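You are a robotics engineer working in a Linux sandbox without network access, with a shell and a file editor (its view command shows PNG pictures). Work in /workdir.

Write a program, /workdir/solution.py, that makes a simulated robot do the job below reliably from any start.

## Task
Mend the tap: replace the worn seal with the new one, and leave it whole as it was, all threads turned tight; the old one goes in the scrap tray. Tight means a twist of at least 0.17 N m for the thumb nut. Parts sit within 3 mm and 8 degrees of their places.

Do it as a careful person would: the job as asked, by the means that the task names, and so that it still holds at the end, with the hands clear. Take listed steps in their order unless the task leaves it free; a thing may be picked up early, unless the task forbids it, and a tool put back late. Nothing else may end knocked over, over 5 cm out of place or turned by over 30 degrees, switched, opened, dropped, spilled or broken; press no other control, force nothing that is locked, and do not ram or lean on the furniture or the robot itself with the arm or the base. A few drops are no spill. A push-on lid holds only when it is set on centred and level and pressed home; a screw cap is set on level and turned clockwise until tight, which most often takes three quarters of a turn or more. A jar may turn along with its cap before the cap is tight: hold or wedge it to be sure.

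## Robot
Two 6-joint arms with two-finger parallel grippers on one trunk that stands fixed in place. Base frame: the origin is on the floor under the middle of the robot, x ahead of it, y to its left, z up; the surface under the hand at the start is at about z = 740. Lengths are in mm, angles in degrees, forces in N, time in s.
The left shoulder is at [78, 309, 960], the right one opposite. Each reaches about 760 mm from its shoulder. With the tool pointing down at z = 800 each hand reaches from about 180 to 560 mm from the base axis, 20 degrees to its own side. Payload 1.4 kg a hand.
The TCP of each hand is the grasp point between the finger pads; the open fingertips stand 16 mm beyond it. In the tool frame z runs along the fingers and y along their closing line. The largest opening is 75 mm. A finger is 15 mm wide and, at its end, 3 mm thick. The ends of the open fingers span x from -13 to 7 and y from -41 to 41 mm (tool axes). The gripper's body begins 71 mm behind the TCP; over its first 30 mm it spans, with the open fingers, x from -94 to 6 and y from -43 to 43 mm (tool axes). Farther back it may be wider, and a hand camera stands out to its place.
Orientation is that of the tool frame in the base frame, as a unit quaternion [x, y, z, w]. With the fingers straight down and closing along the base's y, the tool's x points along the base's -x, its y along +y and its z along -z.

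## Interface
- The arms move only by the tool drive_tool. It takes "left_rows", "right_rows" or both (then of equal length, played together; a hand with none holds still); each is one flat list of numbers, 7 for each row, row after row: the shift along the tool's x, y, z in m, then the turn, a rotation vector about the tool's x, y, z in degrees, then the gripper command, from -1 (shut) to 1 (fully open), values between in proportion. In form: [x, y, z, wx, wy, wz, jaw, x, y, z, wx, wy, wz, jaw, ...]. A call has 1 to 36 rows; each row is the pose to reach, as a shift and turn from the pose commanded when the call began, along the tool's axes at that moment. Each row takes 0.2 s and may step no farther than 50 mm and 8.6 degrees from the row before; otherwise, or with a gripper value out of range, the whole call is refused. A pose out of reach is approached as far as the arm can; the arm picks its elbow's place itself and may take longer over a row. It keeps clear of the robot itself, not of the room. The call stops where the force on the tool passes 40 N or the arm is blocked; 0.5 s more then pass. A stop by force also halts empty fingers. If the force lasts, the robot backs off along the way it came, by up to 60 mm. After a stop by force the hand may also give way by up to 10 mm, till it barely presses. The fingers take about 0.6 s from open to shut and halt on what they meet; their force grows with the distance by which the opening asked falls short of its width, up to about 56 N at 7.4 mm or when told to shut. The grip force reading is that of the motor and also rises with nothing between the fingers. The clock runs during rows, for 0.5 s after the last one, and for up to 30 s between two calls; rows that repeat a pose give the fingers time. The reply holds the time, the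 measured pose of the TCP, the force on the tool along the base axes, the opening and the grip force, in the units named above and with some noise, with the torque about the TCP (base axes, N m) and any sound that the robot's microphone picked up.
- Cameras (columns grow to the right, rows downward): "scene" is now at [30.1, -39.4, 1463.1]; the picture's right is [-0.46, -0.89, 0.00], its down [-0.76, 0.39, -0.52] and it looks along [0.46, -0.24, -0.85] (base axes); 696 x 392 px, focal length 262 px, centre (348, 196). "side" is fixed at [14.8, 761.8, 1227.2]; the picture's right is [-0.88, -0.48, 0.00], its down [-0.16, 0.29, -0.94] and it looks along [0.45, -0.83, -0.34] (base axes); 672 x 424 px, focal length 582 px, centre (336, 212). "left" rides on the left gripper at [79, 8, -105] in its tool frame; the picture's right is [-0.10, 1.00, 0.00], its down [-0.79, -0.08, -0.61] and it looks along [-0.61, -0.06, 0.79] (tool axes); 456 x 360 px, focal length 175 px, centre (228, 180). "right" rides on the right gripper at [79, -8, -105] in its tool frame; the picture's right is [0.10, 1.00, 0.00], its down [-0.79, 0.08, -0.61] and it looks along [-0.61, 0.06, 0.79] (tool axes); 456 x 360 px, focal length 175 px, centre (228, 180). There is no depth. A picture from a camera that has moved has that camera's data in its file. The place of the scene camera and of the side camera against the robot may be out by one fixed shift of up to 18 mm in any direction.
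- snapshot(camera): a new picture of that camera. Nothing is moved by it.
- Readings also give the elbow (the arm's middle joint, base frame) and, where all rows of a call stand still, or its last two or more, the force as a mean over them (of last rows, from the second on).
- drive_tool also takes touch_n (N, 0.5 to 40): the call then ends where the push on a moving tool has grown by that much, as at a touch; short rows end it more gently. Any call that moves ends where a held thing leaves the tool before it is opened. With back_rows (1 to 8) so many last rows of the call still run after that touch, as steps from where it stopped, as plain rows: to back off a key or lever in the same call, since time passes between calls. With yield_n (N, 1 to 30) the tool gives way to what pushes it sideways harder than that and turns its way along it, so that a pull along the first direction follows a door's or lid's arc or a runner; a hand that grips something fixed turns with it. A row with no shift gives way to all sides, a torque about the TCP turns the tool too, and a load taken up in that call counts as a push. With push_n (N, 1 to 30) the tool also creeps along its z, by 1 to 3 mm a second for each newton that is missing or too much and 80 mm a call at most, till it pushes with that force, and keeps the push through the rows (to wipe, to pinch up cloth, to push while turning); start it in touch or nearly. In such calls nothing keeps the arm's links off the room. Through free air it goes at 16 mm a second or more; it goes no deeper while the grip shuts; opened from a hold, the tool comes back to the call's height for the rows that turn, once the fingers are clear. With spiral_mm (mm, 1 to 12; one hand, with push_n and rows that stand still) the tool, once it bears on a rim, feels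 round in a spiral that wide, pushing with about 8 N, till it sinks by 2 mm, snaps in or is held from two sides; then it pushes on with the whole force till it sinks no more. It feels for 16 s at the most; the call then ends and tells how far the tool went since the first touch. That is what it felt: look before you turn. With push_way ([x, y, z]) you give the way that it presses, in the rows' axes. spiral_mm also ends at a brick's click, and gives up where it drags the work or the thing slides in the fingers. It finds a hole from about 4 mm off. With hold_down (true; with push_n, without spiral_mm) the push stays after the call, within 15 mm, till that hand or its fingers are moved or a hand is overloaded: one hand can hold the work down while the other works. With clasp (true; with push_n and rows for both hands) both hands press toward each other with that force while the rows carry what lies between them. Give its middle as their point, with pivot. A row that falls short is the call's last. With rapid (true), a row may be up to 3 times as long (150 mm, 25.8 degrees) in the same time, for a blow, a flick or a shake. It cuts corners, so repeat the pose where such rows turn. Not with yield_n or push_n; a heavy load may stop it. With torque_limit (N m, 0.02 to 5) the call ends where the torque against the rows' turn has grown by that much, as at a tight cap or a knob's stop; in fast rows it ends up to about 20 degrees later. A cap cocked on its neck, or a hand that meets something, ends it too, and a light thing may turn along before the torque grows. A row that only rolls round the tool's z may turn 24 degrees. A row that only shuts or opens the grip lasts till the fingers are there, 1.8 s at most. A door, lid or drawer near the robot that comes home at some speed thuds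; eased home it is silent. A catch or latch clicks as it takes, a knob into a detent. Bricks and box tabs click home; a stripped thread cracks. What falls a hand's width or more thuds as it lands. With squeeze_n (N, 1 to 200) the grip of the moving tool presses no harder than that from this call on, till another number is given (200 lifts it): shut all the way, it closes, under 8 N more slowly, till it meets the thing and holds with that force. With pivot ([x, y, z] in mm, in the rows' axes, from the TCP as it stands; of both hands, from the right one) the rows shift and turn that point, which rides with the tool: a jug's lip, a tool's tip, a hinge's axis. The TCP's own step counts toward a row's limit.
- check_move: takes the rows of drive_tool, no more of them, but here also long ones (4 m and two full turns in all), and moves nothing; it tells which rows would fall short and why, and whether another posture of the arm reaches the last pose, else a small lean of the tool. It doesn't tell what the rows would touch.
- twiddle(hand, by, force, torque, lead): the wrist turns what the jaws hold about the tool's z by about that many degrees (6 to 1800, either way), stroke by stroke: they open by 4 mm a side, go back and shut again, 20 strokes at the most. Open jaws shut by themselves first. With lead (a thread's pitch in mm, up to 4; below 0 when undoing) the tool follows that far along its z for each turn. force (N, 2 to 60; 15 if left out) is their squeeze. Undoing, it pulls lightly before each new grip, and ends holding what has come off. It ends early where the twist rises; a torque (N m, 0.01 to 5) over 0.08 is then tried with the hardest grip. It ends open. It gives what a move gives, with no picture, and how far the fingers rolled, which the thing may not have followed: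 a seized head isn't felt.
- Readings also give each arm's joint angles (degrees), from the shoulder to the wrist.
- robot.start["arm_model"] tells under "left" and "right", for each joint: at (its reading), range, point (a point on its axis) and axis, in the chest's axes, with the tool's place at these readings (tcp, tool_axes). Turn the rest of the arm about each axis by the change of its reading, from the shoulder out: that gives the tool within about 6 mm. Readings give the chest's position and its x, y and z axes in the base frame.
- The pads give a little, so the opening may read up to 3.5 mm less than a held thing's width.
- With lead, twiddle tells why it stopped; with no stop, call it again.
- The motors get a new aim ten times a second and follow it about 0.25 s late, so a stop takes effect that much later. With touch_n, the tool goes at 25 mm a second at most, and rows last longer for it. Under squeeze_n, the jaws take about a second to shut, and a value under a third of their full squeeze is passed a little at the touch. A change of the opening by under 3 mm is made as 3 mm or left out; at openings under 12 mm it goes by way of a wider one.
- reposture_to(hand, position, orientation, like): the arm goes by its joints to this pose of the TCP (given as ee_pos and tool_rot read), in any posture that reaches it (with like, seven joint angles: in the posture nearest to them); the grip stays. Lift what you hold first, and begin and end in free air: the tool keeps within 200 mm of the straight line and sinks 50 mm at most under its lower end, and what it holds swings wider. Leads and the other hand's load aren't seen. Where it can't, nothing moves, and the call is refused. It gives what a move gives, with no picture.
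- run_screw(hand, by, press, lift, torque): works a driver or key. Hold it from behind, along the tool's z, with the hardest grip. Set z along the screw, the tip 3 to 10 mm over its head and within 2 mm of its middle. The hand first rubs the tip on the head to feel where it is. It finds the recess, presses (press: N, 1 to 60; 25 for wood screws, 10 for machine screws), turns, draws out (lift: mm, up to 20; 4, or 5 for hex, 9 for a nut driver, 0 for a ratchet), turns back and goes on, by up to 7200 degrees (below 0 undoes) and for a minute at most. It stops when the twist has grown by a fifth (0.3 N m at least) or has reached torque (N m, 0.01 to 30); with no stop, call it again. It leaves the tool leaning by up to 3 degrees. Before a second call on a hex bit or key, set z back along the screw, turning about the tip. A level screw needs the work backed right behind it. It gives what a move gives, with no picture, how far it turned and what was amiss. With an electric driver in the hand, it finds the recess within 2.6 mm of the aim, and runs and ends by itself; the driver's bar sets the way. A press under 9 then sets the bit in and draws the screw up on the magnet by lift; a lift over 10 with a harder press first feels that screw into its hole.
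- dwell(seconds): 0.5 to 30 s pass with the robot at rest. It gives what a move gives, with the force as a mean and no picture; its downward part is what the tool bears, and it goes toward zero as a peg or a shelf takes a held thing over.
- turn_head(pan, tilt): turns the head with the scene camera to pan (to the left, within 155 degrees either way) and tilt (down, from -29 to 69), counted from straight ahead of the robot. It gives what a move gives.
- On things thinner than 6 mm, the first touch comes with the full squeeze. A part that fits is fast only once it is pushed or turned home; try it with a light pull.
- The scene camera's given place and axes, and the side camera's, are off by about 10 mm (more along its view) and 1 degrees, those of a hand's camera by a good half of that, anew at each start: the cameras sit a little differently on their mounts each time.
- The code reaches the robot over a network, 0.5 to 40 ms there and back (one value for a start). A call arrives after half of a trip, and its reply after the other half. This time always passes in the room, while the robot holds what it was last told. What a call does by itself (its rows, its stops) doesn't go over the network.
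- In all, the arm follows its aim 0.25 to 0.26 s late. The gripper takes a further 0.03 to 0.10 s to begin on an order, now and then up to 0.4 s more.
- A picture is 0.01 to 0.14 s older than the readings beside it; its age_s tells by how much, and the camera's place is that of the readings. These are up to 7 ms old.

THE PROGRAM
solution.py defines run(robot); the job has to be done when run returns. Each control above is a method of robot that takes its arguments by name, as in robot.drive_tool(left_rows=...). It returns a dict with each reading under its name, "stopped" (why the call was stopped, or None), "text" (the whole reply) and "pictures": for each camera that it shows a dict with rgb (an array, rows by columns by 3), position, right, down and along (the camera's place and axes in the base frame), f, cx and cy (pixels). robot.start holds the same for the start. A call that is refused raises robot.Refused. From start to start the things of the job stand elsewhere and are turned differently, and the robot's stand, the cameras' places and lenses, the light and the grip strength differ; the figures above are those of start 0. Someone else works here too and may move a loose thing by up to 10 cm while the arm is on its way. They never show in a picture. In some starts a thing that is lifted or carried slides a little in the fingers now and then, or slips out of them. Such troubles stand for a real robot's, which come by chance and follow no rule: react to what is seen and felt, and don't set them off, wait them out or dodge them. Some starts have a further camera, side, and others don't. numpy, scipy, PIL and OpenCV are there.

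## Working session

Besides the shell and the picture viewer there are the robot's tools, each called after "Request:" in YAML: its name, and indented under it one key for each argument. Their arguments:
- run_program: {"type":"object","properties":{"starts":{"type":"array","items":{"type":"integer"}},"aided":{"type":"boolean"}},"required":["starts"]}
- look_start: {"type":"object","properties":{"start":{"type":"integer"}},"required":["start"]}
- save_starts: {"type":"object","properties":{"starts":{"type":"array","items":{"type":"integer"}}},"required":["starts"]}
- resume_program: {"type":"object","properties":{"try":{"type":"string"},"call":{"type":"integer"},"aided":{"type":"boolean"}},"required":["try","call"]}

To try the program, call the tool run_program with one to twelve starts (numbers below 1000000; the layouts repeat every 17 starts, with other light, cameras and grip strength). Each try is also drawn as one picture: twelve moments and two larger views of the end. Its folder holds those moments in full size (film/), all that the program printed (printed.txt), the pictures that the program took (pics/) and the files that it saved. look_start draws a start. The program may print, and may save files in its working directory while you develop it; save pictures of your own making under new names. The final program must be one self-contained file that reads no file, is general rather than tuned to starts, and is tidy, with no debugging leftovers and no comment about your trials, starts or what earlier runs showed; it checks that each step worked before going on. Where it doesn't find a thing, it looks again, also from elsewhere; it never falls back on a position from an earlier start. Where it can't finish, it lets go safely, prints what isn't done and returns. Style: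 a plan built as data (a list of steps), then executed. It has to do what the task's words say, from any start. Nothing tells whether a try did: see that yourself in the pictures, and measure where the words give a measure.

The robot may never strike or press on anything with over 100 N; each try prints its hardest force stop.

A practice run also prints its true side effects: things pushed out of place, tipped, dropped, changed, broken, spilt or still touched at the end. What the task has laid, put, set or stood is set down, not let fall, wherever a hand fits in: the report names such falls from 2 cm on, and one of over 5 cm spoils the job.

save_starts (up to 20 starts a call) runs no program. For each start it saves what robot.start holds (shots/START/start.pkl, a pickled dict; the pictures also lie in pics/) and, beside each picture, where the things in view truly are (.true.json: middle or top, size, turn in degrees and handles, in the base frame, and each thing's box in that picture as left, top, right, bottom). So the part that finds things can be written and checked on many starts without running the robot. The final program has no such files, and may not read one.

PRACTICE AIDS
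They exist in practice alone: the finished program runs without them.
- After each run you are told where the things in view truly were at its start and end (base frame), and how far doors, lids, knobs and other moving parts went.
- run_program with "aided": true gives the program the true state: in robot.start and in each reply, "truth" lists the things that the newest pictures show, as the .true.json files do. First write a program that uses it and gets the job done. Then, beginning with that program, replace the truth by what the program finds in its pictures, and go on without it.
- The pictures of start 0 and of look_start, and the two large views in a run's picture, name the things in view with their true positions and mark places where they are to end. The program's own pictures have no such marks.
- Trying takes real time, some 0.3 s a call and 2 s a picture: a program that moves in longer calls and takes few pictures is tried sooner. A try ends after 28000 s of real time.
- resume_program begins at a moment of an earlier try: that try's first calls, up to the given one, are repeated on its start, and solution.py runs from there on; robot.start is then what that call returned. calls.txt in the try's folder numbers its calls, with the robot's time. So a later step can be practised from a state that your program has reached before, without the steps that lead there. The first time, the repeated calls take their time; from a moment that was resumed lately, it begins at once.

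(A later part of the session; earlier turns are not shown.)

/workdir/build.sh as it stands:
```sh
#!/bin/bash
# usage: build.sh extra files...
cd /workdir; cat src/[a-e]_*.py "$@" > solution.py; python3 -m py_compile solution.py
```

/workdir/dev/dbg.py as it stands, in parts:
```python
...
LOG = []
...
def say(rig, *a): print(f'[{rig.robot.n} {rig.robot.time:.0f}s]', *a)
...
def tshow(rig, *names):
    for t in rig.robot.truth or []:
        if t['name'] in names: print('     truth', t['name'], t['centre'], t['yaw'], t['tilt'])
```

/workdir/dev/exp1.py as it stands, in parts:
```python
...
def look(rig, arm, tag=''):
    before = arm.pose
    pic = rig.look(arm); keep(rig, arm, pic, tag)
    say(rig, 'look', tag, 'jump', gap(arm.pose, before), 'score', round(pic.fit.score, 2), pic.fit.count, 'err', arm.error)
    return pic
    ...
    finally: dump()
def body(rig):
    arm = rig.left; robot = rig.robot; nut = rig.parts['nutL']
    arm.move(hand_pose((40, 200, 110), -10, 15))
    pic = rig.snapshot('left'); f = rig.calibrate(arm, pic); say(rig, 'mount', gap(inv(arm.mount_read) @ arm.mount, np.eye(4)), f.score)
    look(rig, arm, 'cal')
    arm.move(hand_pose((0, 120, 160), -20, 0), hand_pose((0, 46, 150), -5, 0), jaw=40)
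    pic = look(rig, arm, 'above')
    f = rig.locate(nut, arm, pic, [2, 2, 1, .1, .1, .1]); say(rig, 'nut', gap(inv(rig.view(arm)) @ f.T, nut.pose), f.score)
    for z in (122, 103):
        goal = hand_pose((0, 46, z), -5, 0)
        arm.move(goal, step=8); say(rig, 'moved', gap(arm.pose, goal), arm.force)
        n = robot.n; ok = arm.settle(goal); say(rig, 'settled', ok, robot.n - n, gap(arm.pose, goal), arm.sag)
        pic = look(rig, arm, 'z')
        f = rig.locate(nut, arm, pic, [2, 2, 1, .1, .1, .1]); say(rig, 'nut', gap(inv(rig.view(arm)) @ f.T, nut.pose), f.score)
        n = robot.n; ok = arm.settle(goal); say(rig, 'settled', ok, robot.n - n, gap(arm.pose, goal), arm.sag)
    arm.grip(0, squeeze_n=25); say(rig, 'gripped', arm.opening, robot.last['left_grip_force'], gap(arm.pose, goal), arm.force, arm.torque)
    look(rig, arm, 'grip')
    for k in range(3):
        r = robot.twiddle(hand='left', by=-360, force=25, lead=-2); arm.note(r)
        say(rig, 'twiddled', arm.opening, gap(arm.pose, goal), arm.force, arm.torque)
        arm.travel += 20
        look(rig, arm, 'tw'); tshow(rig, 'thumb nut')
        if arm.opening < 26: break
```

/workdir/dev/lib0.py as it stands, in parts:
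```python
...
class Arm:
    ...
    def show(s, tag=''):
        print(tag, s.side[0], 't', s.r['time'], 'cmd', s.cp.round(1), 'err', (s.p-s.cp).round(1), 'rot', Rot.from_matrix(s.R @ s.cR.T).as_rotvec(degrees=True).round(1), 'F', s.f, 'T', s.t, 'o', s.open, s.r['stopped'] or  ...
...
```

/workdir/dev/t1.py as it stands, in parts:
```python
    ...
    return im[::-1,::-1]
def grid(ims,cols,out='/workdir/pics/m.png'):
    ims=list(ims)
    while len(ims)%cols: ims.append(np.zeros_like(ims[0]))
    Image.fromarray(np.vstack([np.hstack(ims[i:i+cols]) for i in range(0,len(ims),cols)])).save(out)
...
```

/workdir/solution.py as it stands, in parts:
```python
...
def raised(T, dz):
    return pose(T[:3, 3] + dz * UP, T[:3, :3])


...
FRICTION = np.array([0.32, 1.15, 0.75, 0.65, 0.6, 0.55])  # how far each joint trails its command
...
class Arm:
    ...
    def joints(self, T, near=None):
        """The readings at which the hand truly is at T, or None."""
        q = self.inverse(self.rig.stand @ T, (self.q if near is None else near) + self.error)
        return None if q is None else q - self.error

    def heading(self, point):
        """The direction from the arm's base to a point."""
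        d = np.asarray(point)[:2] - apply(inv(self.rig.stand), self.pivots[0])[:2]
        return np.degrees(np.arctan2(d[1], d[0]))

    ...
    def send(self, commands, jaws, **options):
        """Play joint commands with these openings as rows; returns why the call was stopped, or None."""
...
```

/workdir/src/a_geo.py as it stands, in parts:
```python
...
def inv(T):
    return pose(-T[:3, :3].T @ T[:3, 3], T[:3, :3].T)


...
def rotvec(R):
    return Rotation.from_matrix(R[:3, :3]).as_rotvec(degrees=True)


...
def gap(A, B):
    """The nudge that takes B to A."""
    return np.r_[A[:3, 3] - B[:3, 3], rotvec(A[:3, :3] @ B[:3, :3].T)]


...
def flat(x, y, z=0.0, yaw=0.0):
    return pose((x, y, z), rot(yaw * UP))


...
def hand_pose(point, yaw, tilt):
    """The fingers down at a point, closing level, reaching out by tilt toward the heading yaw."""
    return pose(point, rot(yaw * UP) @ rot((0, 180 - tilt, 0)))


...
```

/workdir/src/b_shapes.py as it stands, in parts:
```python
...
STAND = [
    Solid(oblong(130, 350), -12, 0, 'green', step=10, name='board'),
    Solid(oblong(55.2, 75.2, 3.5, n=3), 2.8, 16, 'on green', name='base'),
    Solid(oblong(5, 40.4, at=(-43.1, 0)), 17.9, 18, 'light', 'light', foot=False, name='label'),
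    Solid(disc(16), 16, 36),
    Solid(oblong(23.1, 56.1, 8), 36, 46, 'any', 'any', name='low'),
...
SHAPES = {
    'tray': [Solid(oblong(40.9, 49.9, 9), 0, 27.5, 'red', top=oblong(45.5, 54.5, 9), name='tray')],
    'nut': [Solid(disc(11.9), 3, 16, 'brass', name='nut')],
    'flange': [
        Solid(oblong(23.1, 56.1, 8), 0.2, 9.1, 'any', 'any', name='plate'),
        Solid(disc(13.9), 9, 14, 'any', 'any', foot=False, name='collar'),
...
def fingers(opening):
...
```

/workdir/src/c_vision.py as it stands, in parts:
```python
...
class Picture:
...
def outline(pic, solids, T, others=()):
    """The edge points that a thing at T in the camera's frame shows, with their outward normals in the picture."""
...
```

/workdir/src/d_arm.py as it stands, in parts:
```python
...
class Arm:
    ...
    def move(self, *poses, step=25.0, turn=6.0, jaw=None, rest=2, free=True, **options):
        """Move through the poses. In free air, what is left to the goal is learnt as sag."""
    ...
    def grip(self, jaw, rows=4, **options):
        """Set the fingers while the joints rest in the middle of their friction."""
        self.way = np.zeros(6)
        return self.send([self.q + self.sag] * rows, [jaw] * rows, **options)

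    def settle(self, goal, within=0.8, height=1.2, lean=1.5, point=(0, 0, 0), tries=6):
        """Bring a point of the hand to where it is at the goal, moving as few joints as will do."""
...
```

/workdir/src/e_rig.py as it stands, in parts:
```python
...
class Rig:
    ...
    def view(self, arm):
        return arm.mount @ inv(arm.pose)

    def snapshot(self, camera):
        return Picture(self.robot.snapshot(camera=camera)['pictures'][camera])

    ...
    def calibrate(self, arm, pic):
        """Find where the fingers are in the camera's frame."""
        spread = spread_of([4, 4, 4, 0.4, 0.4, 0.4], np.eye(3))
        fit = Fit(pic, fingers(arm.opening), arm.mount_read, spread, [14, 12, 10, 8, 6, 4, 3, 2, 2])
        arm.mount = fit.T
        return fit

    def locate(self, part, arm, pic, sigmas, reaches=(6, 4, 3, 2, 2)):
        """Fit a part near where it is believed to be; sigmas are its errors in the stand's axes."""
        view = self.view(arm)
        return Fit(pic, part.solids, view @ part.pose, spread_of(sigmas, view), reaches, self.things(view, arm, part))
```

```bash
cd /workdir; cat > dev/load.py <<'EOF'
import glob, pickle, sys, os
exec(''.join(open(f).read() for f in sorted(glob.glob('/workdir/src/[a-e]_*.py'))))
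from PIL import Image
np.set_printoptions(suppress=True, linewidth=200, precision=2)
def getlog(n):
    return pickle.load(open(glob.glob(f'/workdir/runs/{int(n):03d}_*/log.pkl')[0], 'rb'))
def topic(e):
    p = Picture(dict(rgb=e['rgb'], f=e['focal'], cx=e['centre'][0] + .5, cy=e['centre'][1] + .5, position=e['read'][:3, 3], right=e['read'][:3, 0], down=e['read'][:3, 1], along=e['read'][:3, 2]))
    return p
def draw(pic, es, scale=3, crop=None, label='', flip=True, gain=1.0):
    im = cv2.resize(np.clip(pic.rgb * gain, 0, 255).astype(np.uint8), None, fx=scale, fy=scale, interpolation=cv2.INTER_CUBIC)
    for e, col in zip(es, [(255, 0, 255), (0, 255, 255), (255, 255, 0), (255, 128, 0), (0, 0, 255)] * 3):
        for u in e['uv']:
            x, y = np.rint((u + .5) * scale - .5).astype(int); k = 2 if scale > 2 else 1; im[max(y, 0):y + k, max(x, 0):x + k] = col
    if crop: im = im[crop[1] * scale:crop[3] * scale, crop[0] * scale:crop[2] * scale]
    im = np.ascontiguousarray(im[::-1, ::-1] if flip else im)
    cv2.putText(im, label, (4, 14), cv2.FONT_HERSHEY_SIMPLEX, 0.5, (255, 255, 0), 1)
    return im
def grid(ims, cols, out='/workdir/pics/m.png'):
    ims = list(ims)
    while len(ims) % cols: ims.append(np.zeros_like(ims[0]))
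    Image.fromarray(np.vstack([np.hstack(ims[i:i + cols]) for i in range(0, len(ims), cols)])).save(out)
def overlay(e):
    pic = topic(e); v = e['view']
    kind = lambda k: 'nut' if 'nut' in k else 'seal' if 'seal' in k else k
    G = [(STAND, v)] + [(SHAPES[kind(k)], v @ T) for k, T in e['parts'].items() if T is not None] + [(fingers(o), v @ T) for T, o in e['hands'].values()]
    return [outline(pic, g[0], g[1], [h for h in G if h is not g]) for g in G]
EOF
cat > dev/show.py <<'EOF'
# show.py run cols scale crop overlay(0/1) idx...
from load import *
log = getlog(sys.argv[1]); cols = int(sys.argv[2]); scale = int(sys.argv[3]); crop = tuple(map(int, sys.argv[4].split(','))); ov = int(sys.argv[5])
if len(sys.argv) == 6: print([(i, e['n'], e['tag']) for i, e in enumerate(log)])
else: grid([draw(topic(e), overlay(e) if ov else [], scale, crop, f"{i} n{e['n']} {e['tag']}", flip=e['side'] != 'scene') for i in map(int, sys.argv[6:]) for e in [log[i]]], cols)
EOF
cd dev; python3 show.py 8 2 3 130,90,330,230 1 3 4 5; cd ..; python3 - <<'EOF'
from PIL import Image
a=Image.open('/workdir/pics/m.png'); b=Image.open('/workdir/runs/008_start16/film.png'); print(b.size)
import glob
f=sorted(glob.glob('/workdir/runs/008_start16/film/*')); print(f, Image.open(f[0]).size)
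a.paste(Image.open(f[7]).resize((600,420)),(600,420)); a.save('/workdir/pics/m.png')
EOF
```

```text
(1280, 1000)
['/workdir/runs/008_start16/film/00_0s.png', '/workdir/runs/008_start16/film/01_5s.png', '/workdir/runs/008_start16/film/02_5s.png', '/workdir/runs/008_start16/film/03_11s.png', '/workdir/runs/008_start16/film/04_16s.png', '/workdir/runs/008_start16/film/05_16s.png', '/workdir/runs/008_start16/film/06_21s.png', '/workdir/runs/008_start16/film/07_21s.png', '/workdir/runs/008_start16/film/08_27s.png', '/workdir/runs/008_start16/film/09_89s.png', '/workdir/runs/008_start16/film/10_89s.png', '/workdir/runs/008_start16/film/11_89s.png'] (640, 400)
```

View /workdir/pics/m.png

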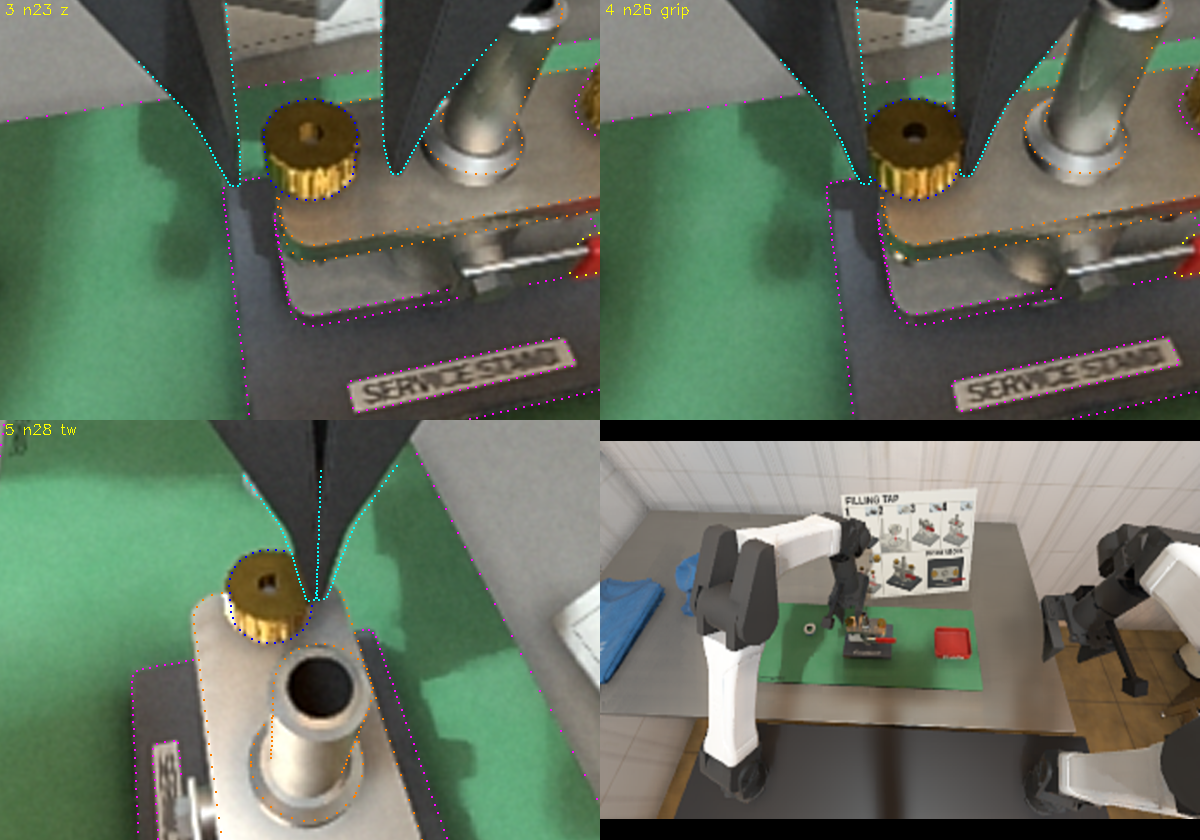

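```bash
cd /workdir; python3 - <<'EOF'
s=open('dev/exp1.py').read()
open('dev/common.py','w').write(s[:s.index('def body(rig)')]+'''
def calib(rig, arm):
    arm.move(hand_pose((40, arm.sign*170, 110), -10*arm.sign, 15))
    pic = rig.snapshot(arm.side); f = rig.calibrate(arm, pic); say(rig, 'mount', gap(inv(arm.mount_read) @ arm.mount, np.eye(4)), f.score)
    look(rig, arm, 'cal')
def loc(rig, arm, pic, part, sig=(2, 2, 3, .1, .1, .1)):
    f = rig.locate(part, arm, pic, sig); T = inv(rig.view(arm)) @ f.T
    say(rig, part.name, T[:3, 3], rotvec(T), round(f.score, 2), f.count); return T
''')
EOF
cat > dev/exp2.py <<'EOF'
def body(rig):
    arm = rig.left; robot = rig.robot; nut = rig.parts['nutL']
    calib(rig, arm)
    a, b, tilt = -75, 15, 20
    arm.move(hand_pose((0, 120, 160), -20, tilt), hand_pose((0, 50, 135), a, tilt), jaw=33)
    pic = look(rig, arm, 'above'); loc(rig, arm, pic, nut)
    for k in range(14):
        z = nut.rest[2, 3] + 10
        goal = hand_pose((0, 46, z), a, tilt)
        if k == 0: arm.move(goal, step=10)
        else: arm.move(*[hand_pose((0, 46, z), y, tilt) for y in np.linspace(b, a, 13)[1:]], turn=8.2)
        say(rig, 'back', gap(arm.pose, goal))
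        if k < 2: look(rig, arm, 'back')
        arm.settle(goal, 1.2, 1.5, 3, tries=3)
        arm.grip(0, rows=3, squeeze_n=30); say(rig, 'gripped', arm.opening, robot.last['left_grip_force'], gap(arm.pose, goal), arm.force, arm.torque)
        ys = np.linspace(a, b, 13)[1:]
        for part in ((ys[:2], ys[2:6], ys[6:]) if k == 0 else (ys,)):
            arm.move(*[hand_pose((0, 46, z + (y - a) / 360 * 2), y, tilt) for y in part], turn=8.2, free=False, rest=1)
            say(rig, 'turned', gap(arm.pose, hand_pose((0, 46, z), part[-1], tilt)), arm.opening, arm.force, arm.torque)
        arm.grip(33, rows=2)
        pic = look(rig, arm, 'open'); T = loc(rig, arm, pic, nut); tshow(rig, 'thumb nut')
        nut.rest = flat(0, 46, T[2, 3])
        if T[2, 3] > 102: break
EOF
./build.sh dev/dbg.py dev/common.py dev/exp2.py
```

```text
(no output)
```

Request:
run_program:
  starts: [16]
  aided: true

```text
start 16: the program ran to its end; ended at 139 s after 87 calls; force stops 0; side effects: none; picture: runs/009_start16/film.png
truly, at the start (base frame, mm): new seal middle [453.0, 295.0, 758.0], turned 57.0 degrees; valve body middle [416.0, 84.0, 819.0], turned -90.0 degrees; nozzle flange middle [422.0, 100.0, 865.0], turned -90.0 degrees; thumb nut middle [422.0, 146.0, 853.0], turned -90.0 degrees; thumb nut middle [422.0, 54.0, 853.0], turned -90.0 degrees; tap scrap top [422.0, -165.0, 756.0], turned -90.0 degrees; tap stand middle [422.0, 100.0, 804.0], turned -90.0 degrees; scrap tray middle [422.0, -165.0, 766.0], turned -90.0 degrees; green parts board middle [422.0, 100.0, 746.0], turned -90.0 degrees
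truly, at the end (base frame, mm): new seal middle [453.0, 295.0, 758.0], turned 57.0 degrees; valve body middle [417.0, 84.0, 819.0], turned -90.0 degrees; nozzle flange middle [422.0, 100.0, 865.0], turned -90.0 degrees; thumb nut middle [422.0, 146.0, 856.0], turned 88.0 degrees; thumb nut middle [422.0, 54.0, 853.0], turned -90.0 degrees; tap scrap top [422.0, -165.0, 756.0], turned -90.0 degrees; tap stand middle [422.0, 100.0, 804.0], turned -90.0 degrees; green parts board middle [422.0, 100.0, 746.0], turned -90.0 degrees; scrap tray middle [422.0, -165.0, 766.0], turned -90.0 degrees; tap leaflet middle [703.0, -23.0, 873.0], turned -82.0 degrees
02]
[64 102s] turned [-4.45 -1.18 -0.77 -0.78  1.13 -1.1 ] 23.7 [-7.2  5.2  0.3] [-0.14  0.01 -0.14]
[66 102s] look open jump [ 0.04  0.33  0.04  0.19 -0.05  0.05] score 0.93 292 err [-0.41  0.79  0.41  2.94 -1.11  1.54]
[66 102s] nutL [ 0.67 46.37 95.74] [-0.  0. -0.] 0.68 40
     truth thumb nut [422.0, 146.0, 855.0] 90.0 0
     truth thumb nut [422.0, 54.0, 853.0] -90.0 0
[67 106s] back [-0.39  0.83  0.44  0.09  0.02 -0.21]
[68 107s] gripped 23.7 26.5 [-3.98  0.16  0.81 -0.06  0.84 -0.37] [ 0.3 -0.9  0.1] [-0.01  0.1   0.  ]
[69 110s] turned [-3.73 -0.48  0.73 -0.6   1.13 -0.9 ] 23.7 [-6.7  5.  -0.4] [-0.11  0.01 -0.11]
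[71 111s] look open jump [-0.2  -0.88  0.21  0.06 -0.04 -0.13] score 0.94 294 err [-0.3   0.78  0.41  2.94 -1.12  1.57]
[71 111s] nutL [ 0.72 46.57 95.89] [-0.  0. -0.] 0.65 40
     truth thumb nut [422.0, 146.0, 856.0] 180.0 0
     truth thumb nut [422.0, 54.0, 853.0] -90.0 0
[72 115s] back [-0.07 -0.16 -0.38  0.05 -0.05  0.08]
[73 116s] gripped 23.7 25.8 [-4.29 -0.7  -0.05 -0.04  1.02 -0.19] [-0.5  0.2 -0.6] [-0.02 -0.08 -0.06]
[74 119s] turned [-3.81 -1.21 -0.03 -0.76  1.02 -0.96] 23.7 [-6.9  4.4 -0.6] [-0.11  0.   -0.12]
[76 120s] look open jump [ 0.07  0.25 -0.08  0.07  0.01  0.06] score 0.93 297 err [-0.35  0.82  0.4   2.9  -1.1   1.62]
[76 120s] nutL [ 0.55 46.39 96.29] [-0.  0. -0.] 0.68 40
     truth thumb nut [422.0, 146.0, 856.0] -91.0 0
     truth thumb nut [422.0, 54.0, 853.0] -90.0 0
[77 123s] back [ 1.02 -0.79  0.28 -0.09 -0.17  0.03]
[79 126s] gripped 23.7 26.2 [-3.58 -1.02  0.64 -0.19  1.16  1.33] [-1.3  0.   0.7] [ 0.   -0.03  0.01]
[80 129s] turned [-2.74 -0.97  0.74 -0.69  1.02 -0.82] 23.7 [-6.5  5.7 -0.5] [-0.16 -0.04 -0.11]
[82 130s] look open jump [ 0.26 -0.17  0.19  0.04 -0.06  0.06] score 0.93 293 err [-0.34  0.83  0.43  2.86 -1.11  1.65]
[82 130s] nutL [ 0.88 46.48 96.32] [-0.  0. -0.] 0.68 40
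     truth thumb nut [422.0, 146.0, 856.0] -2.0 0
     truth thumb nut [422.0, 54.0, 853.0] -90.0 0
[83 133s] back [-0.52  0.24  0.19  0.1   0.11  0.19]
[84 134s] gripped 23.7 26.6 [-3.99 -0.54  0.54 -0.09  0.88 -0.08] [ 0.  -1.   0.4] [-0.02  0.06  0.09]
[85 138s] turned [-3.52 -1.05  0.62 -0.81  0.84 -1.04] 23.7 [-6.5  5.3  0.5] [-0.17  0.02 -0.13]
[87 138s] look open jump [-0.13 -0.29  0.12  0.03  0.01 -0.11] score 0.94 291 err [-0.32  0.8   0.44  2.85 -1.14  1.57]
[87 138s] nutL [ 0.42 46.45 96.8 ] [-0.  0. -0.] 0.72 40
     truth thumb nut [422.0, 146.0, 856.0] 88.0 0
     truth thumb nut [422.0, 54.0, 853.0] -90.0 0
```

```bash
cd /workdir; grep -v "54.0, 853" runs/009*/printed.txt | cut -c1-150 | head -64
```

```text
[4 5s] mount [-1.69 -3.22 -6.73  0.02  0.02  0.  ] 1.0
[5 5s] look cal jump [-6.13  4.31 -1.69 -0.96  4.14  2.2 ] score 0.95 343 err [-0.63  0.86  0.08  3.09 -0.95  1.53]
[7 9s] look above jump [ 3.16  4.19 -1.14  0.56 -0.24  0.12] score 0.91 339 err [-1.16  0.4   0.89  2.92 -0.57  0.99]
[7 9s] nutL [ 0.08 45.76 93.38] [-0.  0.  0.] 0.72 40
[8 11s] back [-1.64  0.78  1.47  0.52  0.48  0.32]
[9 11s] look back jump [ 0.97 -0.54 -0.16  0.14 -0.2  -0.08] score 0.91 342 err [-1.15  0.38  0.74  3.04 -0.53  0.91]
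[10 12s] gripped 23.5 25.8 [-0.35  0.23  2.33  0.38  0.2   0.26] [-3.4  0.9  0.2] [ 0.   -0.27  0.  ]
[11 13s] turned [ 0.99  0.64  3.13  0.16 -0.4  -0.89] 23.4 [ 6.4 -0.5  1.8] [-0.02 -0.09 -0.13]
[12 15s] turned [ 2.9   2.76  3.34  0.35 -0.77 -0.32] 23.4 [7.1 0.6 1.9] [-0.09 -0.02 -0.09]
[13 17s] turned [ 2.9   6.34  2.73  1.11 -1.04 -0.14] 23.4 [-5.   6.2  1.2] [-0.07  0.13 -0.09]
[15 18s] look open jump [-2.99 -7.37 -1.55 -0.75  0.2  -0.37] score 0.89 284 err [-0.42  0.85  0.25  3.03 -1.21  1.62]
[15 18s] nutL [ 0.59 46.56 93.54] [-0.  0. -0.] 0.6 40
     truth thumb nut [422.0, 146.0, 853.0] 0.0 0
[16 21s] back [ 1.09 -1.7   0.29 -0.22 -0.22 -0.24]
[17 21s] look back jump [ 2.75  0.52  0.46  0.56 -0.61 -0.07] score 0.77 341 err [-0.43  0.85  0.13  2.91 -0.61  1.36]
[19 24s] gripped 23.7 26.3 [-1.31 -0.77  1.09  0.37  0.31  0.02] [-0.4  0.1 -0.1] [ 0.06 -0.19  0.  ]
[20 27s] turned [-0.03  0.36  1.14 -0.05 -0.17 -0.79] 23.7 [-5.5  5.3  1.2] [-0.04  0.08 -0.09]
[22 28s] look open jump [-2.1  -1.74 -1.1  -0.34  0.42 -0.09] score 0.91 281 err [-0.39  0.9   0.28  2.95 -1.2   1.48]
[22 28s] nutL [ 0.51 46.45 93.71] [-0.  0. -0.] 0.68 40
     truth thumb nut [422.0, 146.0, 853.0] 89.0 0
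[23 31s] back [ 1.14 -1.93 -0.11 -0.16 -0.55 -0.07]
[26 35s] gripped 23.7 26.1 [-3.25 -0.83  0.24  0.16  0.73  1.69] [-0.9  0.  -0.6] [0.02 0.02 0.02]
[27 38s] turned [-3.06 -0.88 -0.04 -0.42  0.83 -1.02] 23.7 [-6.   5.1 -0.3] [-0.06  0.09 -0.13]
[29 39s] look open jump [-0.41 -0.32  0.22  0.05  0.04 -0.03] score 0.93 290 err [-0.34  0.84  0.36  2.92 -1.17  1.49]
[29 39s] nutL [ 0.63 46.39 93.95] [-0.  0.  0.] 0.72 40
     truth thumb nut [422.0, 146.0, 854.0] 178.0 0
[30 42s] back [ 0.05 -1.14 -0.29 -0.15 -0.25 -0.19]
[31 43s] gripped 23.7 25.7 [-3.8  -2.21  0.07 -0.32  0.56 -0.52] [-0.6 -0.6  1.5] [-0.05 -0.09 -0.1 ]
[32 47s] turned [-2.68 -0.64 -0.06 -0.4   0.99 -0.95] 23.7 [-6.4  5.  -0.6] [-0.17  0.11 -0.11]
[34 48s] look open jump [ 0.25  0.56  0.19  0.12 -0.03  0.19] score 0.94 298 err [-0.41  0.86  0.32  2.94 -1.12  1.57]
[34 48s] nutL [ 0.49 46.54 94.14] [-0.  0.  0.] 0.62 40
     truth thumb nut [422.0, 146.0, 854.0] -91.0 0
[35 51s] back [ 0.46 -0.5  -0.51  0.07 -0.29  0.04]
[36 52s] gripped 23.7 26.3 [-3.31 -1.43 -0.33 -0.15  0.55 -0.25] [-0.3 -1.2  0.2] [-0.06  0.09 -0.01]
[37 55s] turned [-2.28 -0.58 -0.27 -0.39  0.78 -0.76] 23.7 [-6.7  5.9 -1.1] [-0.23  0.06 -0.13]
[39 56s] look open jump [-0.05 -0.18  0.19  0.02 -0.03 -0.04] score 0.94 290 err [-0.43  0.84  0.33  2.94 -1.18  1.51]
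[39 56s] nutL [ 1.13 46.29 94.28] [-0.  0. -0.] 0.75 40
     truth thumb nut [422.0, 146.0, 854.0] -1.0 0
[40 60s] back [-0.25  0.68 -0.76  0.26  0.14 -0.18]
[41 61s] gripped 23.7 26.0 [-3.69  0.39 -0.27  0.17  1.01 -0.4 ] [ 1.8 -0.5  1.8] [ 0.03  0.08 -0.01]
[42 64s] turned [-3.83 -0.7  -0.24 -0.59  1.34 -0.94] 23.7 [-6.1  5.4  0.9] [-0.14  0.09 -0.13]
[44 65s] look open jump [-0.43 -0.68  0.06  0.13  0.02 -0.13] score 0.92 294 err [-0.29  0.8   0.32  3.02 -1.16  1.54]
[44 65s] nutL [ 0.58 46.41 94.83] [-0.  0. -0.] 0.65 40
     truth thumb nut [422.0, 146.0, 854.0] 89.0 0
[45 68s] back [-0.54  0.16 -0.88  0.45  0.27  0.01]
[46 69s] gripped 23.7 26.2 [-4.18 -1.06 -0.32  0.22  1.08 -0.22] [-0.2 -0.4  0.4] [ 0.02  0.01 -0.02]
[47 73s] turned [-3.92 -1.56 -0.52 -0.59  1.14 -0.86] 23.7 [-7.2  4.7 -0.3] [-0.15  0.1  -0.15]
[49 74s] look open jump [ 0.6   0.81 -0.22  0.03 -0.03  0.17] score 0.89 298 err [-0.45  0.84  0.36  2.91 -1.15  1.53]
[49 74s] nutL [ 1.21 46.45 94.86] [-0.  0. -0.] 0.75 40
     truth thumb nut [422.0, 146.0, 855.0] 179.0 0
[50 77s] back [-1.21  0.35 -0.95 -0.07  0.28  0.13]
[52 79s] gripped 23.7 26.4 [-3.43 -0.44 -0.49 -0.16  0.57 -1.1 ] [-1.3  0.5  0.5] [-0.01  0.    0.01]
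[53 83s] turned [-3.21 -0.56 -0.55 -0.47  1.11 -0.82] 23.7 [-6.4  4.5 -1.5] [-0.27  0.02 -0.1 ]
[55 84s] look open jump [-0.32 -0.45  0.28  0.08 -0.01 -0.1 ] score 0.91 292 err [-0.37  0.81  0.32  3.   -1.14  1.57]
[55 84s] nutL [ 0.31 46.36 95.42] [-0.  0.  0.] 0.57 40
     truth thumb nut [422.0, 146.0, 855.0] -90.0 0
[56 87s] back [-1.15 -0.4  -0.52 -0.04 -0.04 -0.17]
[58 90s] gripped 23.7 26.2 [-3.87 -0.98  0.62 -0.08  0.49 -1.57] [-1.5  0.6  0.8] [ 0.03  0.05 -0.03]
[59 93s] turned [-3.5  -0.75  0.52 -0.52  1.19 -0.9 ] 23.7 [-6.9  4.7 -0.2] [-0.09  0.05 -0.1 ]
[61 94s] look open jump [-0.04 -0.19 -0.09  0.04 -0.   -0.08] score 0.94 292 err [-0.37  0.82  0.36  2.94 -1.19  1.54]
[61 94s] nutL [ 1.48 46.48 95.16] [-0.  0. -0.] 0.85 40
     truth thumb nut [422.0, 146.0, 855.0] 1.0 0
[62 97s] back [ 0.3   0.82 -0.98  0.09 -0.1   0.01]
[63 98s] gripped 23.7 26.2 [-3.97  0.58 -0.74  0.01  0.94 -0.23] [-2.9  0.1  1.1] [0.01 0.03 0.02]
```

```bash
cd /workdir
cat > dev/exp3.py <<'EOF'
def body(rig):
    robot = rig.robot; rng = np.random.default_rng(1); print('real', time.time())
    for arm in (rig.left, rig.right):
        calib(rig, arm); n = 0
        while n < 16:
            if n % 4 == 3: p = np.array([rng.uniform(-80, 60), arm.sign * rng.uniform(130, 200), rng.uniform(150, 160)])
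            else: p = np.array([rng.uniform(-10, 40), arm.sign * rng.uniform(10, 70), rng.uniform(165, 175)])
            T = hand_pose(p, arm.heading(p) + rng.uniform(-60, 55), rng.uniform(5, 40))
            q = arm.joints(T)
            if q is None or q[2] < 40: continue
            way = rng.choice([-1, 1], 6)
            try: arm.move(raised(T, 12), rest=0, step=40, turn=8)
            except Trouble: continue
            arm.way = way
            d = np.array([1.5, 1.0, 1.2, 1.5, 2, 2])
            arm.send([q + arm.sag - way * (d + FRICTION)] * 4 + [q + arm.sag + way * FRICTION] * 4, [75] * 8)
            look(rig, arm, 'k'); LOG[-1]['way'] = way; n += 1
        arm.move(raised(arm.pose, 30)) if arm.joints(raised(arm.pose, 30)) is not None else None
        arm.move(hand_pose((-150, arm.sign * 330, 200), 0, 10))
    print('real', time.time())
EOF
./build.sh dev/dbg.py dev/common.py dev/exp3.py
```

```text
(no output)
```

Request:
run_program:
  starts: [7,3]
  aided: true

```text
start 7: the program ran to its end; ended at 148 s after 108 calls; force stops 0; side effects: none; picture: runs/010_start7/film.png
truly, at the start (base frame, mm): new seal middle [441.0, 214.0, 758.0], turned -37.0 degrees; valve body middle [416.0, -16.0, 819.0], turned -90.0 degrees; nozzle flange middle [422.0, 0.0, 865.0], turned -90.0 degrees; thumb nut middle [422.0, 46.0, 853.0], turned -90.0 degrees; thumb nut middle [422.0, -46.0, 853.0], turned -90.0 degrees; tap scrap top [422.0, -265.0, 756.0], turned -90.0 degrees; scrap tray middle [422.0, -265.0, 766.0], turned -90.0 degrees; tap stand middle [422.0, 0.0, 804.0], turned -90.0 degrees; green parts board middle [422.0, 0.0, 746.0], turned -90.0 degrees
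truly, at the end (base frame, mm): new seal middle [441.0, 214.0, 758.0], turned -37.0 degrees; valve body middle [416.0, -16.0, 819.0], turned -90.0 degrees; nozzle flange middle [422.0, 0.0, 865.0], turned -90.0 degrees; thumb nut middle [422.0, 46.0, 853.0], turned -90.0 degrees; thumb nut middle [422.0, -46.0, 853.0], turned -90.0 degrees; tap scrap top [422.0, -265.0, 756.0], turned -90.0 degrees; scrap tray middle [422.0, -265.0, 766.0], turned -90.0 degrees; tap stand middle [422.0, 0.0, 804.0], turned -90.0 degrees; green parts board middle [422.0, 0.0, 746.0], turned -90.0 degrees; blue work t-shirt middle [605.0, 568.0, 784.0], its own corners (two of the hem, then the upper outer ends) [[699.0, 577.0, 745.0], [594.0, 549.0, 742.0], [685.0, 697.0, 752.0], [674.0, 508.0, 741.0]], the middle of its top edge [494.0, 600.0, 745.0], 12% lying open
.73] score 0.88 301 err [ 0.23  0.55  0.63  0.52 -0.24  0.54]
[47 64s] look k jump [ 3.94  3.09 -1.34  0.4  -0.25  0.09] score 0.97 291 err [-0.25  0.82  0.53  0.55  0.09 -0.09]
[50 68s] look k jump [ 1.61 -1.4   1.49 -0.09  0.06  0.27] score 0.97 350 err [-0.33  0.83  0.22  0.76  0.11  0.16]
[53 72s] look k jump [-0.43 -0.79  0.22 -0.16  0.04  0.27] score 0.93 402 err [-0.29  0.48  0.64  0.64  0.1   0.49]
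[57 80s] mount [ 6.11 -2.69 -4.77 -0.17  0.21  0.14] 0.9342105263157895
[58 80s] look cal jump [ -4.04 -11.94  -8.11  -1.45   2.71   1.34] score 0.86 253 err [-1.23  0.88  0.23  1.79  0.06 -2.36]
[61 84s] look k jump [-1.1  -4.15 -4.42 -0.41  0.79  0.23] score 0.98 254 err [-1.7   0.08  1.76  1.91 -0.15 -2.43]
[64 88s] look k jump [-2.16  1.81  1.94 -0.44 -0.06  0.09] score 0.91 349 err [-1.25 -0.52  2.25  2.22  0.33 -1.93]
[67 92s] look k jump [ 4.03 -2.7  -0.36 -0.07 -0.03 -0.37] score 1.0 345 err [-1.86 -0.23  1.94  2.27  0.3  -2.23]
[70 96s] look k jump [ 1.44  0.1   1.5   0.16 -0.59  0.04] score 0.96 367 err [-1.96 -0.7   2.18  1.89  0.32 -2.33]
[73 100s] look k jump [-1.95  1.46 -1.87 -0.01  0.63  0.14] score 0.94 364 err [-1.75 -0.54  2.24  2.14  0.1  -2.19]
[76 104s] look k jump [-1.43  3.67 -0.11  0.17 -0.05  0.08] score 0.93 292 err [-1.24 -0.45  2.2   2.03  0.19 -1.77]
[79 107s] look k jump [ 0.5   0.25  0.45 -0.11 -0.01 -0.06] score 0.91 262 err [-1.19 -0.32  2.05  2.11  0.31 -1.79]
[82 110s] look k jump [-0.16  2.76  1.67  0.3  -0.23  0.32] score 0.89 344 err [-0.86 -0.52  2.03  1.97  0.16 -1.78]
[85 114s] look k jump [ 1.88 -4.33 -0.61 -0.44  0.07 -0.71] score 0.94 314 err [-1.38 -0.47  2.06  2.17  0.5  -1.79]
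[88 118s] look k jump [ 0.24  2.45 -0.12  0.12 -0.06  0.58] score 0.99 229 err [-1.24 -0.34  1.99  2.02  0.18 -2.15]
[91 122s] look k jump [ 2.64 -3.48  0.57 -0.18 -0.15 -0.43] score 0.85 291 err [-1.77 -0.35  1.88  2.13  0.4  -2.36]
[94 126s] look k jump [-0.84  2.95  1.42  0.55 -0.29  0.43] score 0.97 343 err [-1.49 -0.88  2.22  1.8   0.05 -2.44]
[97 130s] look k jump [-2.59  3.65 -1.97 -0.27  0.27 -0.03] score 0.91 283 err [-0.83 -0.52  2.17  1.88  0.22 -1.79]
[100 135s] look k jump [ 4.55 -5.69  0.91 -0.07 -0.1  -0.49] score 0.97 346 err [-1.84 -0.35  1.81  2.21  0.14 -2.35]
[103 138s] look k jump [-1.94  0.82 -0.5  -0.17  0.2  -0.08] score 0.95 335 err [-1.62 -0.39  1.95  2.3   0.19 -2.07]
[106 144s] look k jump [ 1.79  4.85  2.54  0.5  -0.72  0.13] score 0.88 106 err [-1.09 -0.6   1.7   2.06  0.03 -1.54]
real 1798640982.6113088

start 3: the program ran to its end; ended at 150 s after 108 calls; force stops 0; side effects: none; picture: runs/010_start3/film.png
truly, at the start (base frame, mm): new seal middle [543.0, 260.0, 758.0], turned -7.0 degrees; valve body middle [466.0, 34.0, 819.0], turned -90.0 degrees; nozzle flange middle [472.0, 50.0, 865.0], turned -90.0 degrees; thumb nut middle [472.0, 96.0, 853.0], turned -90.0 degrees; thumb nut middle [472.0, 4.0, 853.0], turned -90.0 degrees; tap scrap top [472.0, -215.0, 756.0], turned -90.0 degrees; tap stand middle [472.0, 50.0, 804.0], turned -90.0 degrees; green parts board middle [472.0, 50.0, 746.0], turned -90.0 degrees; scrap tray middle [472.0, -215.0, 766.0], turned -90.0 degrees
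truly, at the end (base frame, mm): new seal middle [543.0, 260.0, 758.0], turned -7.0 degrees; valve body middle [466.0, 34.0, 819.0], turned -90.0 degrees; nozzle flange middle [472.0, 50.0, 865.0], turned -90.0 degrees; thumb nut middle [472.0, 96.0, 853.0], turned -90.0 degrees; thumb nut middle [472.0, 4.0, 853.0], turned -90.0 degrees; tap scrap top [472.0, -215.0, 756.0], turned -90.0 degrees; scrap tray middle [472.0, -215.0, 766.0], turned -90.0 degrees; tap stand middle [472.0, 50.0, 804.0], turned -90.0 degrees; green parts board middle [472.0, 50.0, 746.0], turned -90.0 degrees; blue work t-shirt middle [655.0, 617.0, 784.0], its own corners (two of the hem, then the upper outer ends) [[750.0, 627.0, 745.0], [645.0, 598.0, 742.0], [735.0, 747.0, 752.0], [725.0, 558.0, 741.0]], the middle of its top edge [544.0, 650.0, 745.0], 12% lying open
 -2.18  0.8   0.29 -0.34] score 0.97 304 err [ 0.71 -0.27  1.73 -3.17  1.29 -0.73]
[47 64s] look k jump [ 0.06 -0.91 -0.11 -0.18 -0.05 -0.03] score 0.97 290 err [ 0.78 -0.29  1.71 -3.28  1.18 -0.71]
[50 68s] look k jump [ 2.57  3.01  1.32  0.04 -0.41  0.05] score 0.94 325 err [ 0.48 -0.25  1.39 -3.25  1.33 -1.08]
[53 73s] look k jump [ 0.31 -1.76 -1.41 -0.68  0.13  0.55] score 0.98 205 err [ 0.5  -0.19  1.47 -3.32  0.89 -0.36]
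[57 82s] mount [-3.05 -0.61  9.59  0.27  0.16 -0.13] 1.0
[58 82s] look cal jump [ 3.81 -7.5  -6.84 -1.13  0.41 -0.6 ] score 0.86 246 err [-0.72  0.78 -0.05  0.03  0.91 -0.17]
[61 86s] look k jump [ 0.2  -1.42 -3.96 -0.87  0.22  0.15] score 0.91 267 err [-0.74  1.32 -0.1   0.13  1.3  -0.6 ]
[64 89s] look k jump [ 0.3   1.57 -1.18  0.16  0.13 -0.06] score 0.94 157 err [-0.73  1.37  0.32 -0.25  1.22 -0.33]
[67 93s] look k jump [ 1.55 -3.72  2.31 -0.03  0.03 -0.05] score 0.94 283 err [-1.13  1.1   0.24  0.11  1.08 -0.66]
[70 97s] look k jump [ 0.7  -0.99  3.02  0.18  0.06 -0.23] score 0.99 385 err [-1.35  0.75  0.33  0.25  0.93 -0.44]
[73 101s] look k jump [-0.2   0.86 -1.45 -0.23  0.16  0.31] score 0.96 388 err [-1.15  1.17 -0.18  0.59  1.06 -0.58]
[76 105s] look k jump [-0.93 -0.15 -2.49 -0.18  0.05  0.02] score 0.91 279 err [-1.02  1.08  0.39  0.21  1.25 -0.55]
[79 108s] look k jump [ 0.17 -1.16 -0.18  0.05  0.14 -0.15] score 0.97 315 err [-1.13  1.12  0.38  0.23  1.21 -0.52]
[82 113s] look k jump [-0.4   4.31 -0.4   0.55 -0.21 -0.15] score 0.86 242 err [-0.71  0.99  0.49 -0.06  1.06  0.14]
[85 118s] look k jump [ 2.44 -5.59  0.84 -0.13 -0.16 -0.04] score 0.98 350 err [-1.3   0.64  0.62  0.14  1.06 -0.43]
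[88 121s] look k jump [-1.91  1.11 -0.82 -0.23  0.17  0.39] score 0.98 328 err [-1.03  0.71  0.57  0.31  1.16 -0.51]
[91 126s] look k jump [ 0.05  2.98 -2.32  0.28 -0.24 -0.14] score 0.93 177 err [-0.61  0.95  0.44  0.14  1.45  0.11]
[94 130s] look k jump [-0.32 -0.91  3.76  0.67  0.04 -0.26] score 0.96 388 err [-0.92  0.53  0.26  0.4   0.89  0.1 ]
[97 134s] look k jump [-0.77 -1.52 -2.47 -0.57  0.16  0.43] score 0.97 336 err [-0.87  0.81  0.31  0.56  1.08 -0.47]
[100 138s] look k jump [ 3.32 -3.69  2.07  0.14 -0.18 -0.57] score 0.9 361 err [-1.43  0.67  0.16  0.56  1.1  -0.37]
[103 142s] look k jump [-2.49  1.39 -0.37 -0.18  0.07  0.1 ] score 0.95 330 err [-1.04  0.69  0.2   0.69  1.38 -0.13]
[106 146s] look k jump [-2.58  2.57 -0.75  0.16  0.11  0.56] score 0.97 326 err [-0.74  0.4   0.85  0.33  1.12 -0.2 ]
real 1798640981.8499644
```

```bash
cd /workdir; grep real runs/01[01]*/printed.txt
```

```text
runs/010_start3/printed.txt:real 1798640859.0386875
runs/010_start3/printed.txt:real 1798640981.8499644
runs/010_start7/printed.txt:real 1798640859.2494895
runs/010_start7/printed.txt:real 1798640982.6113088
```

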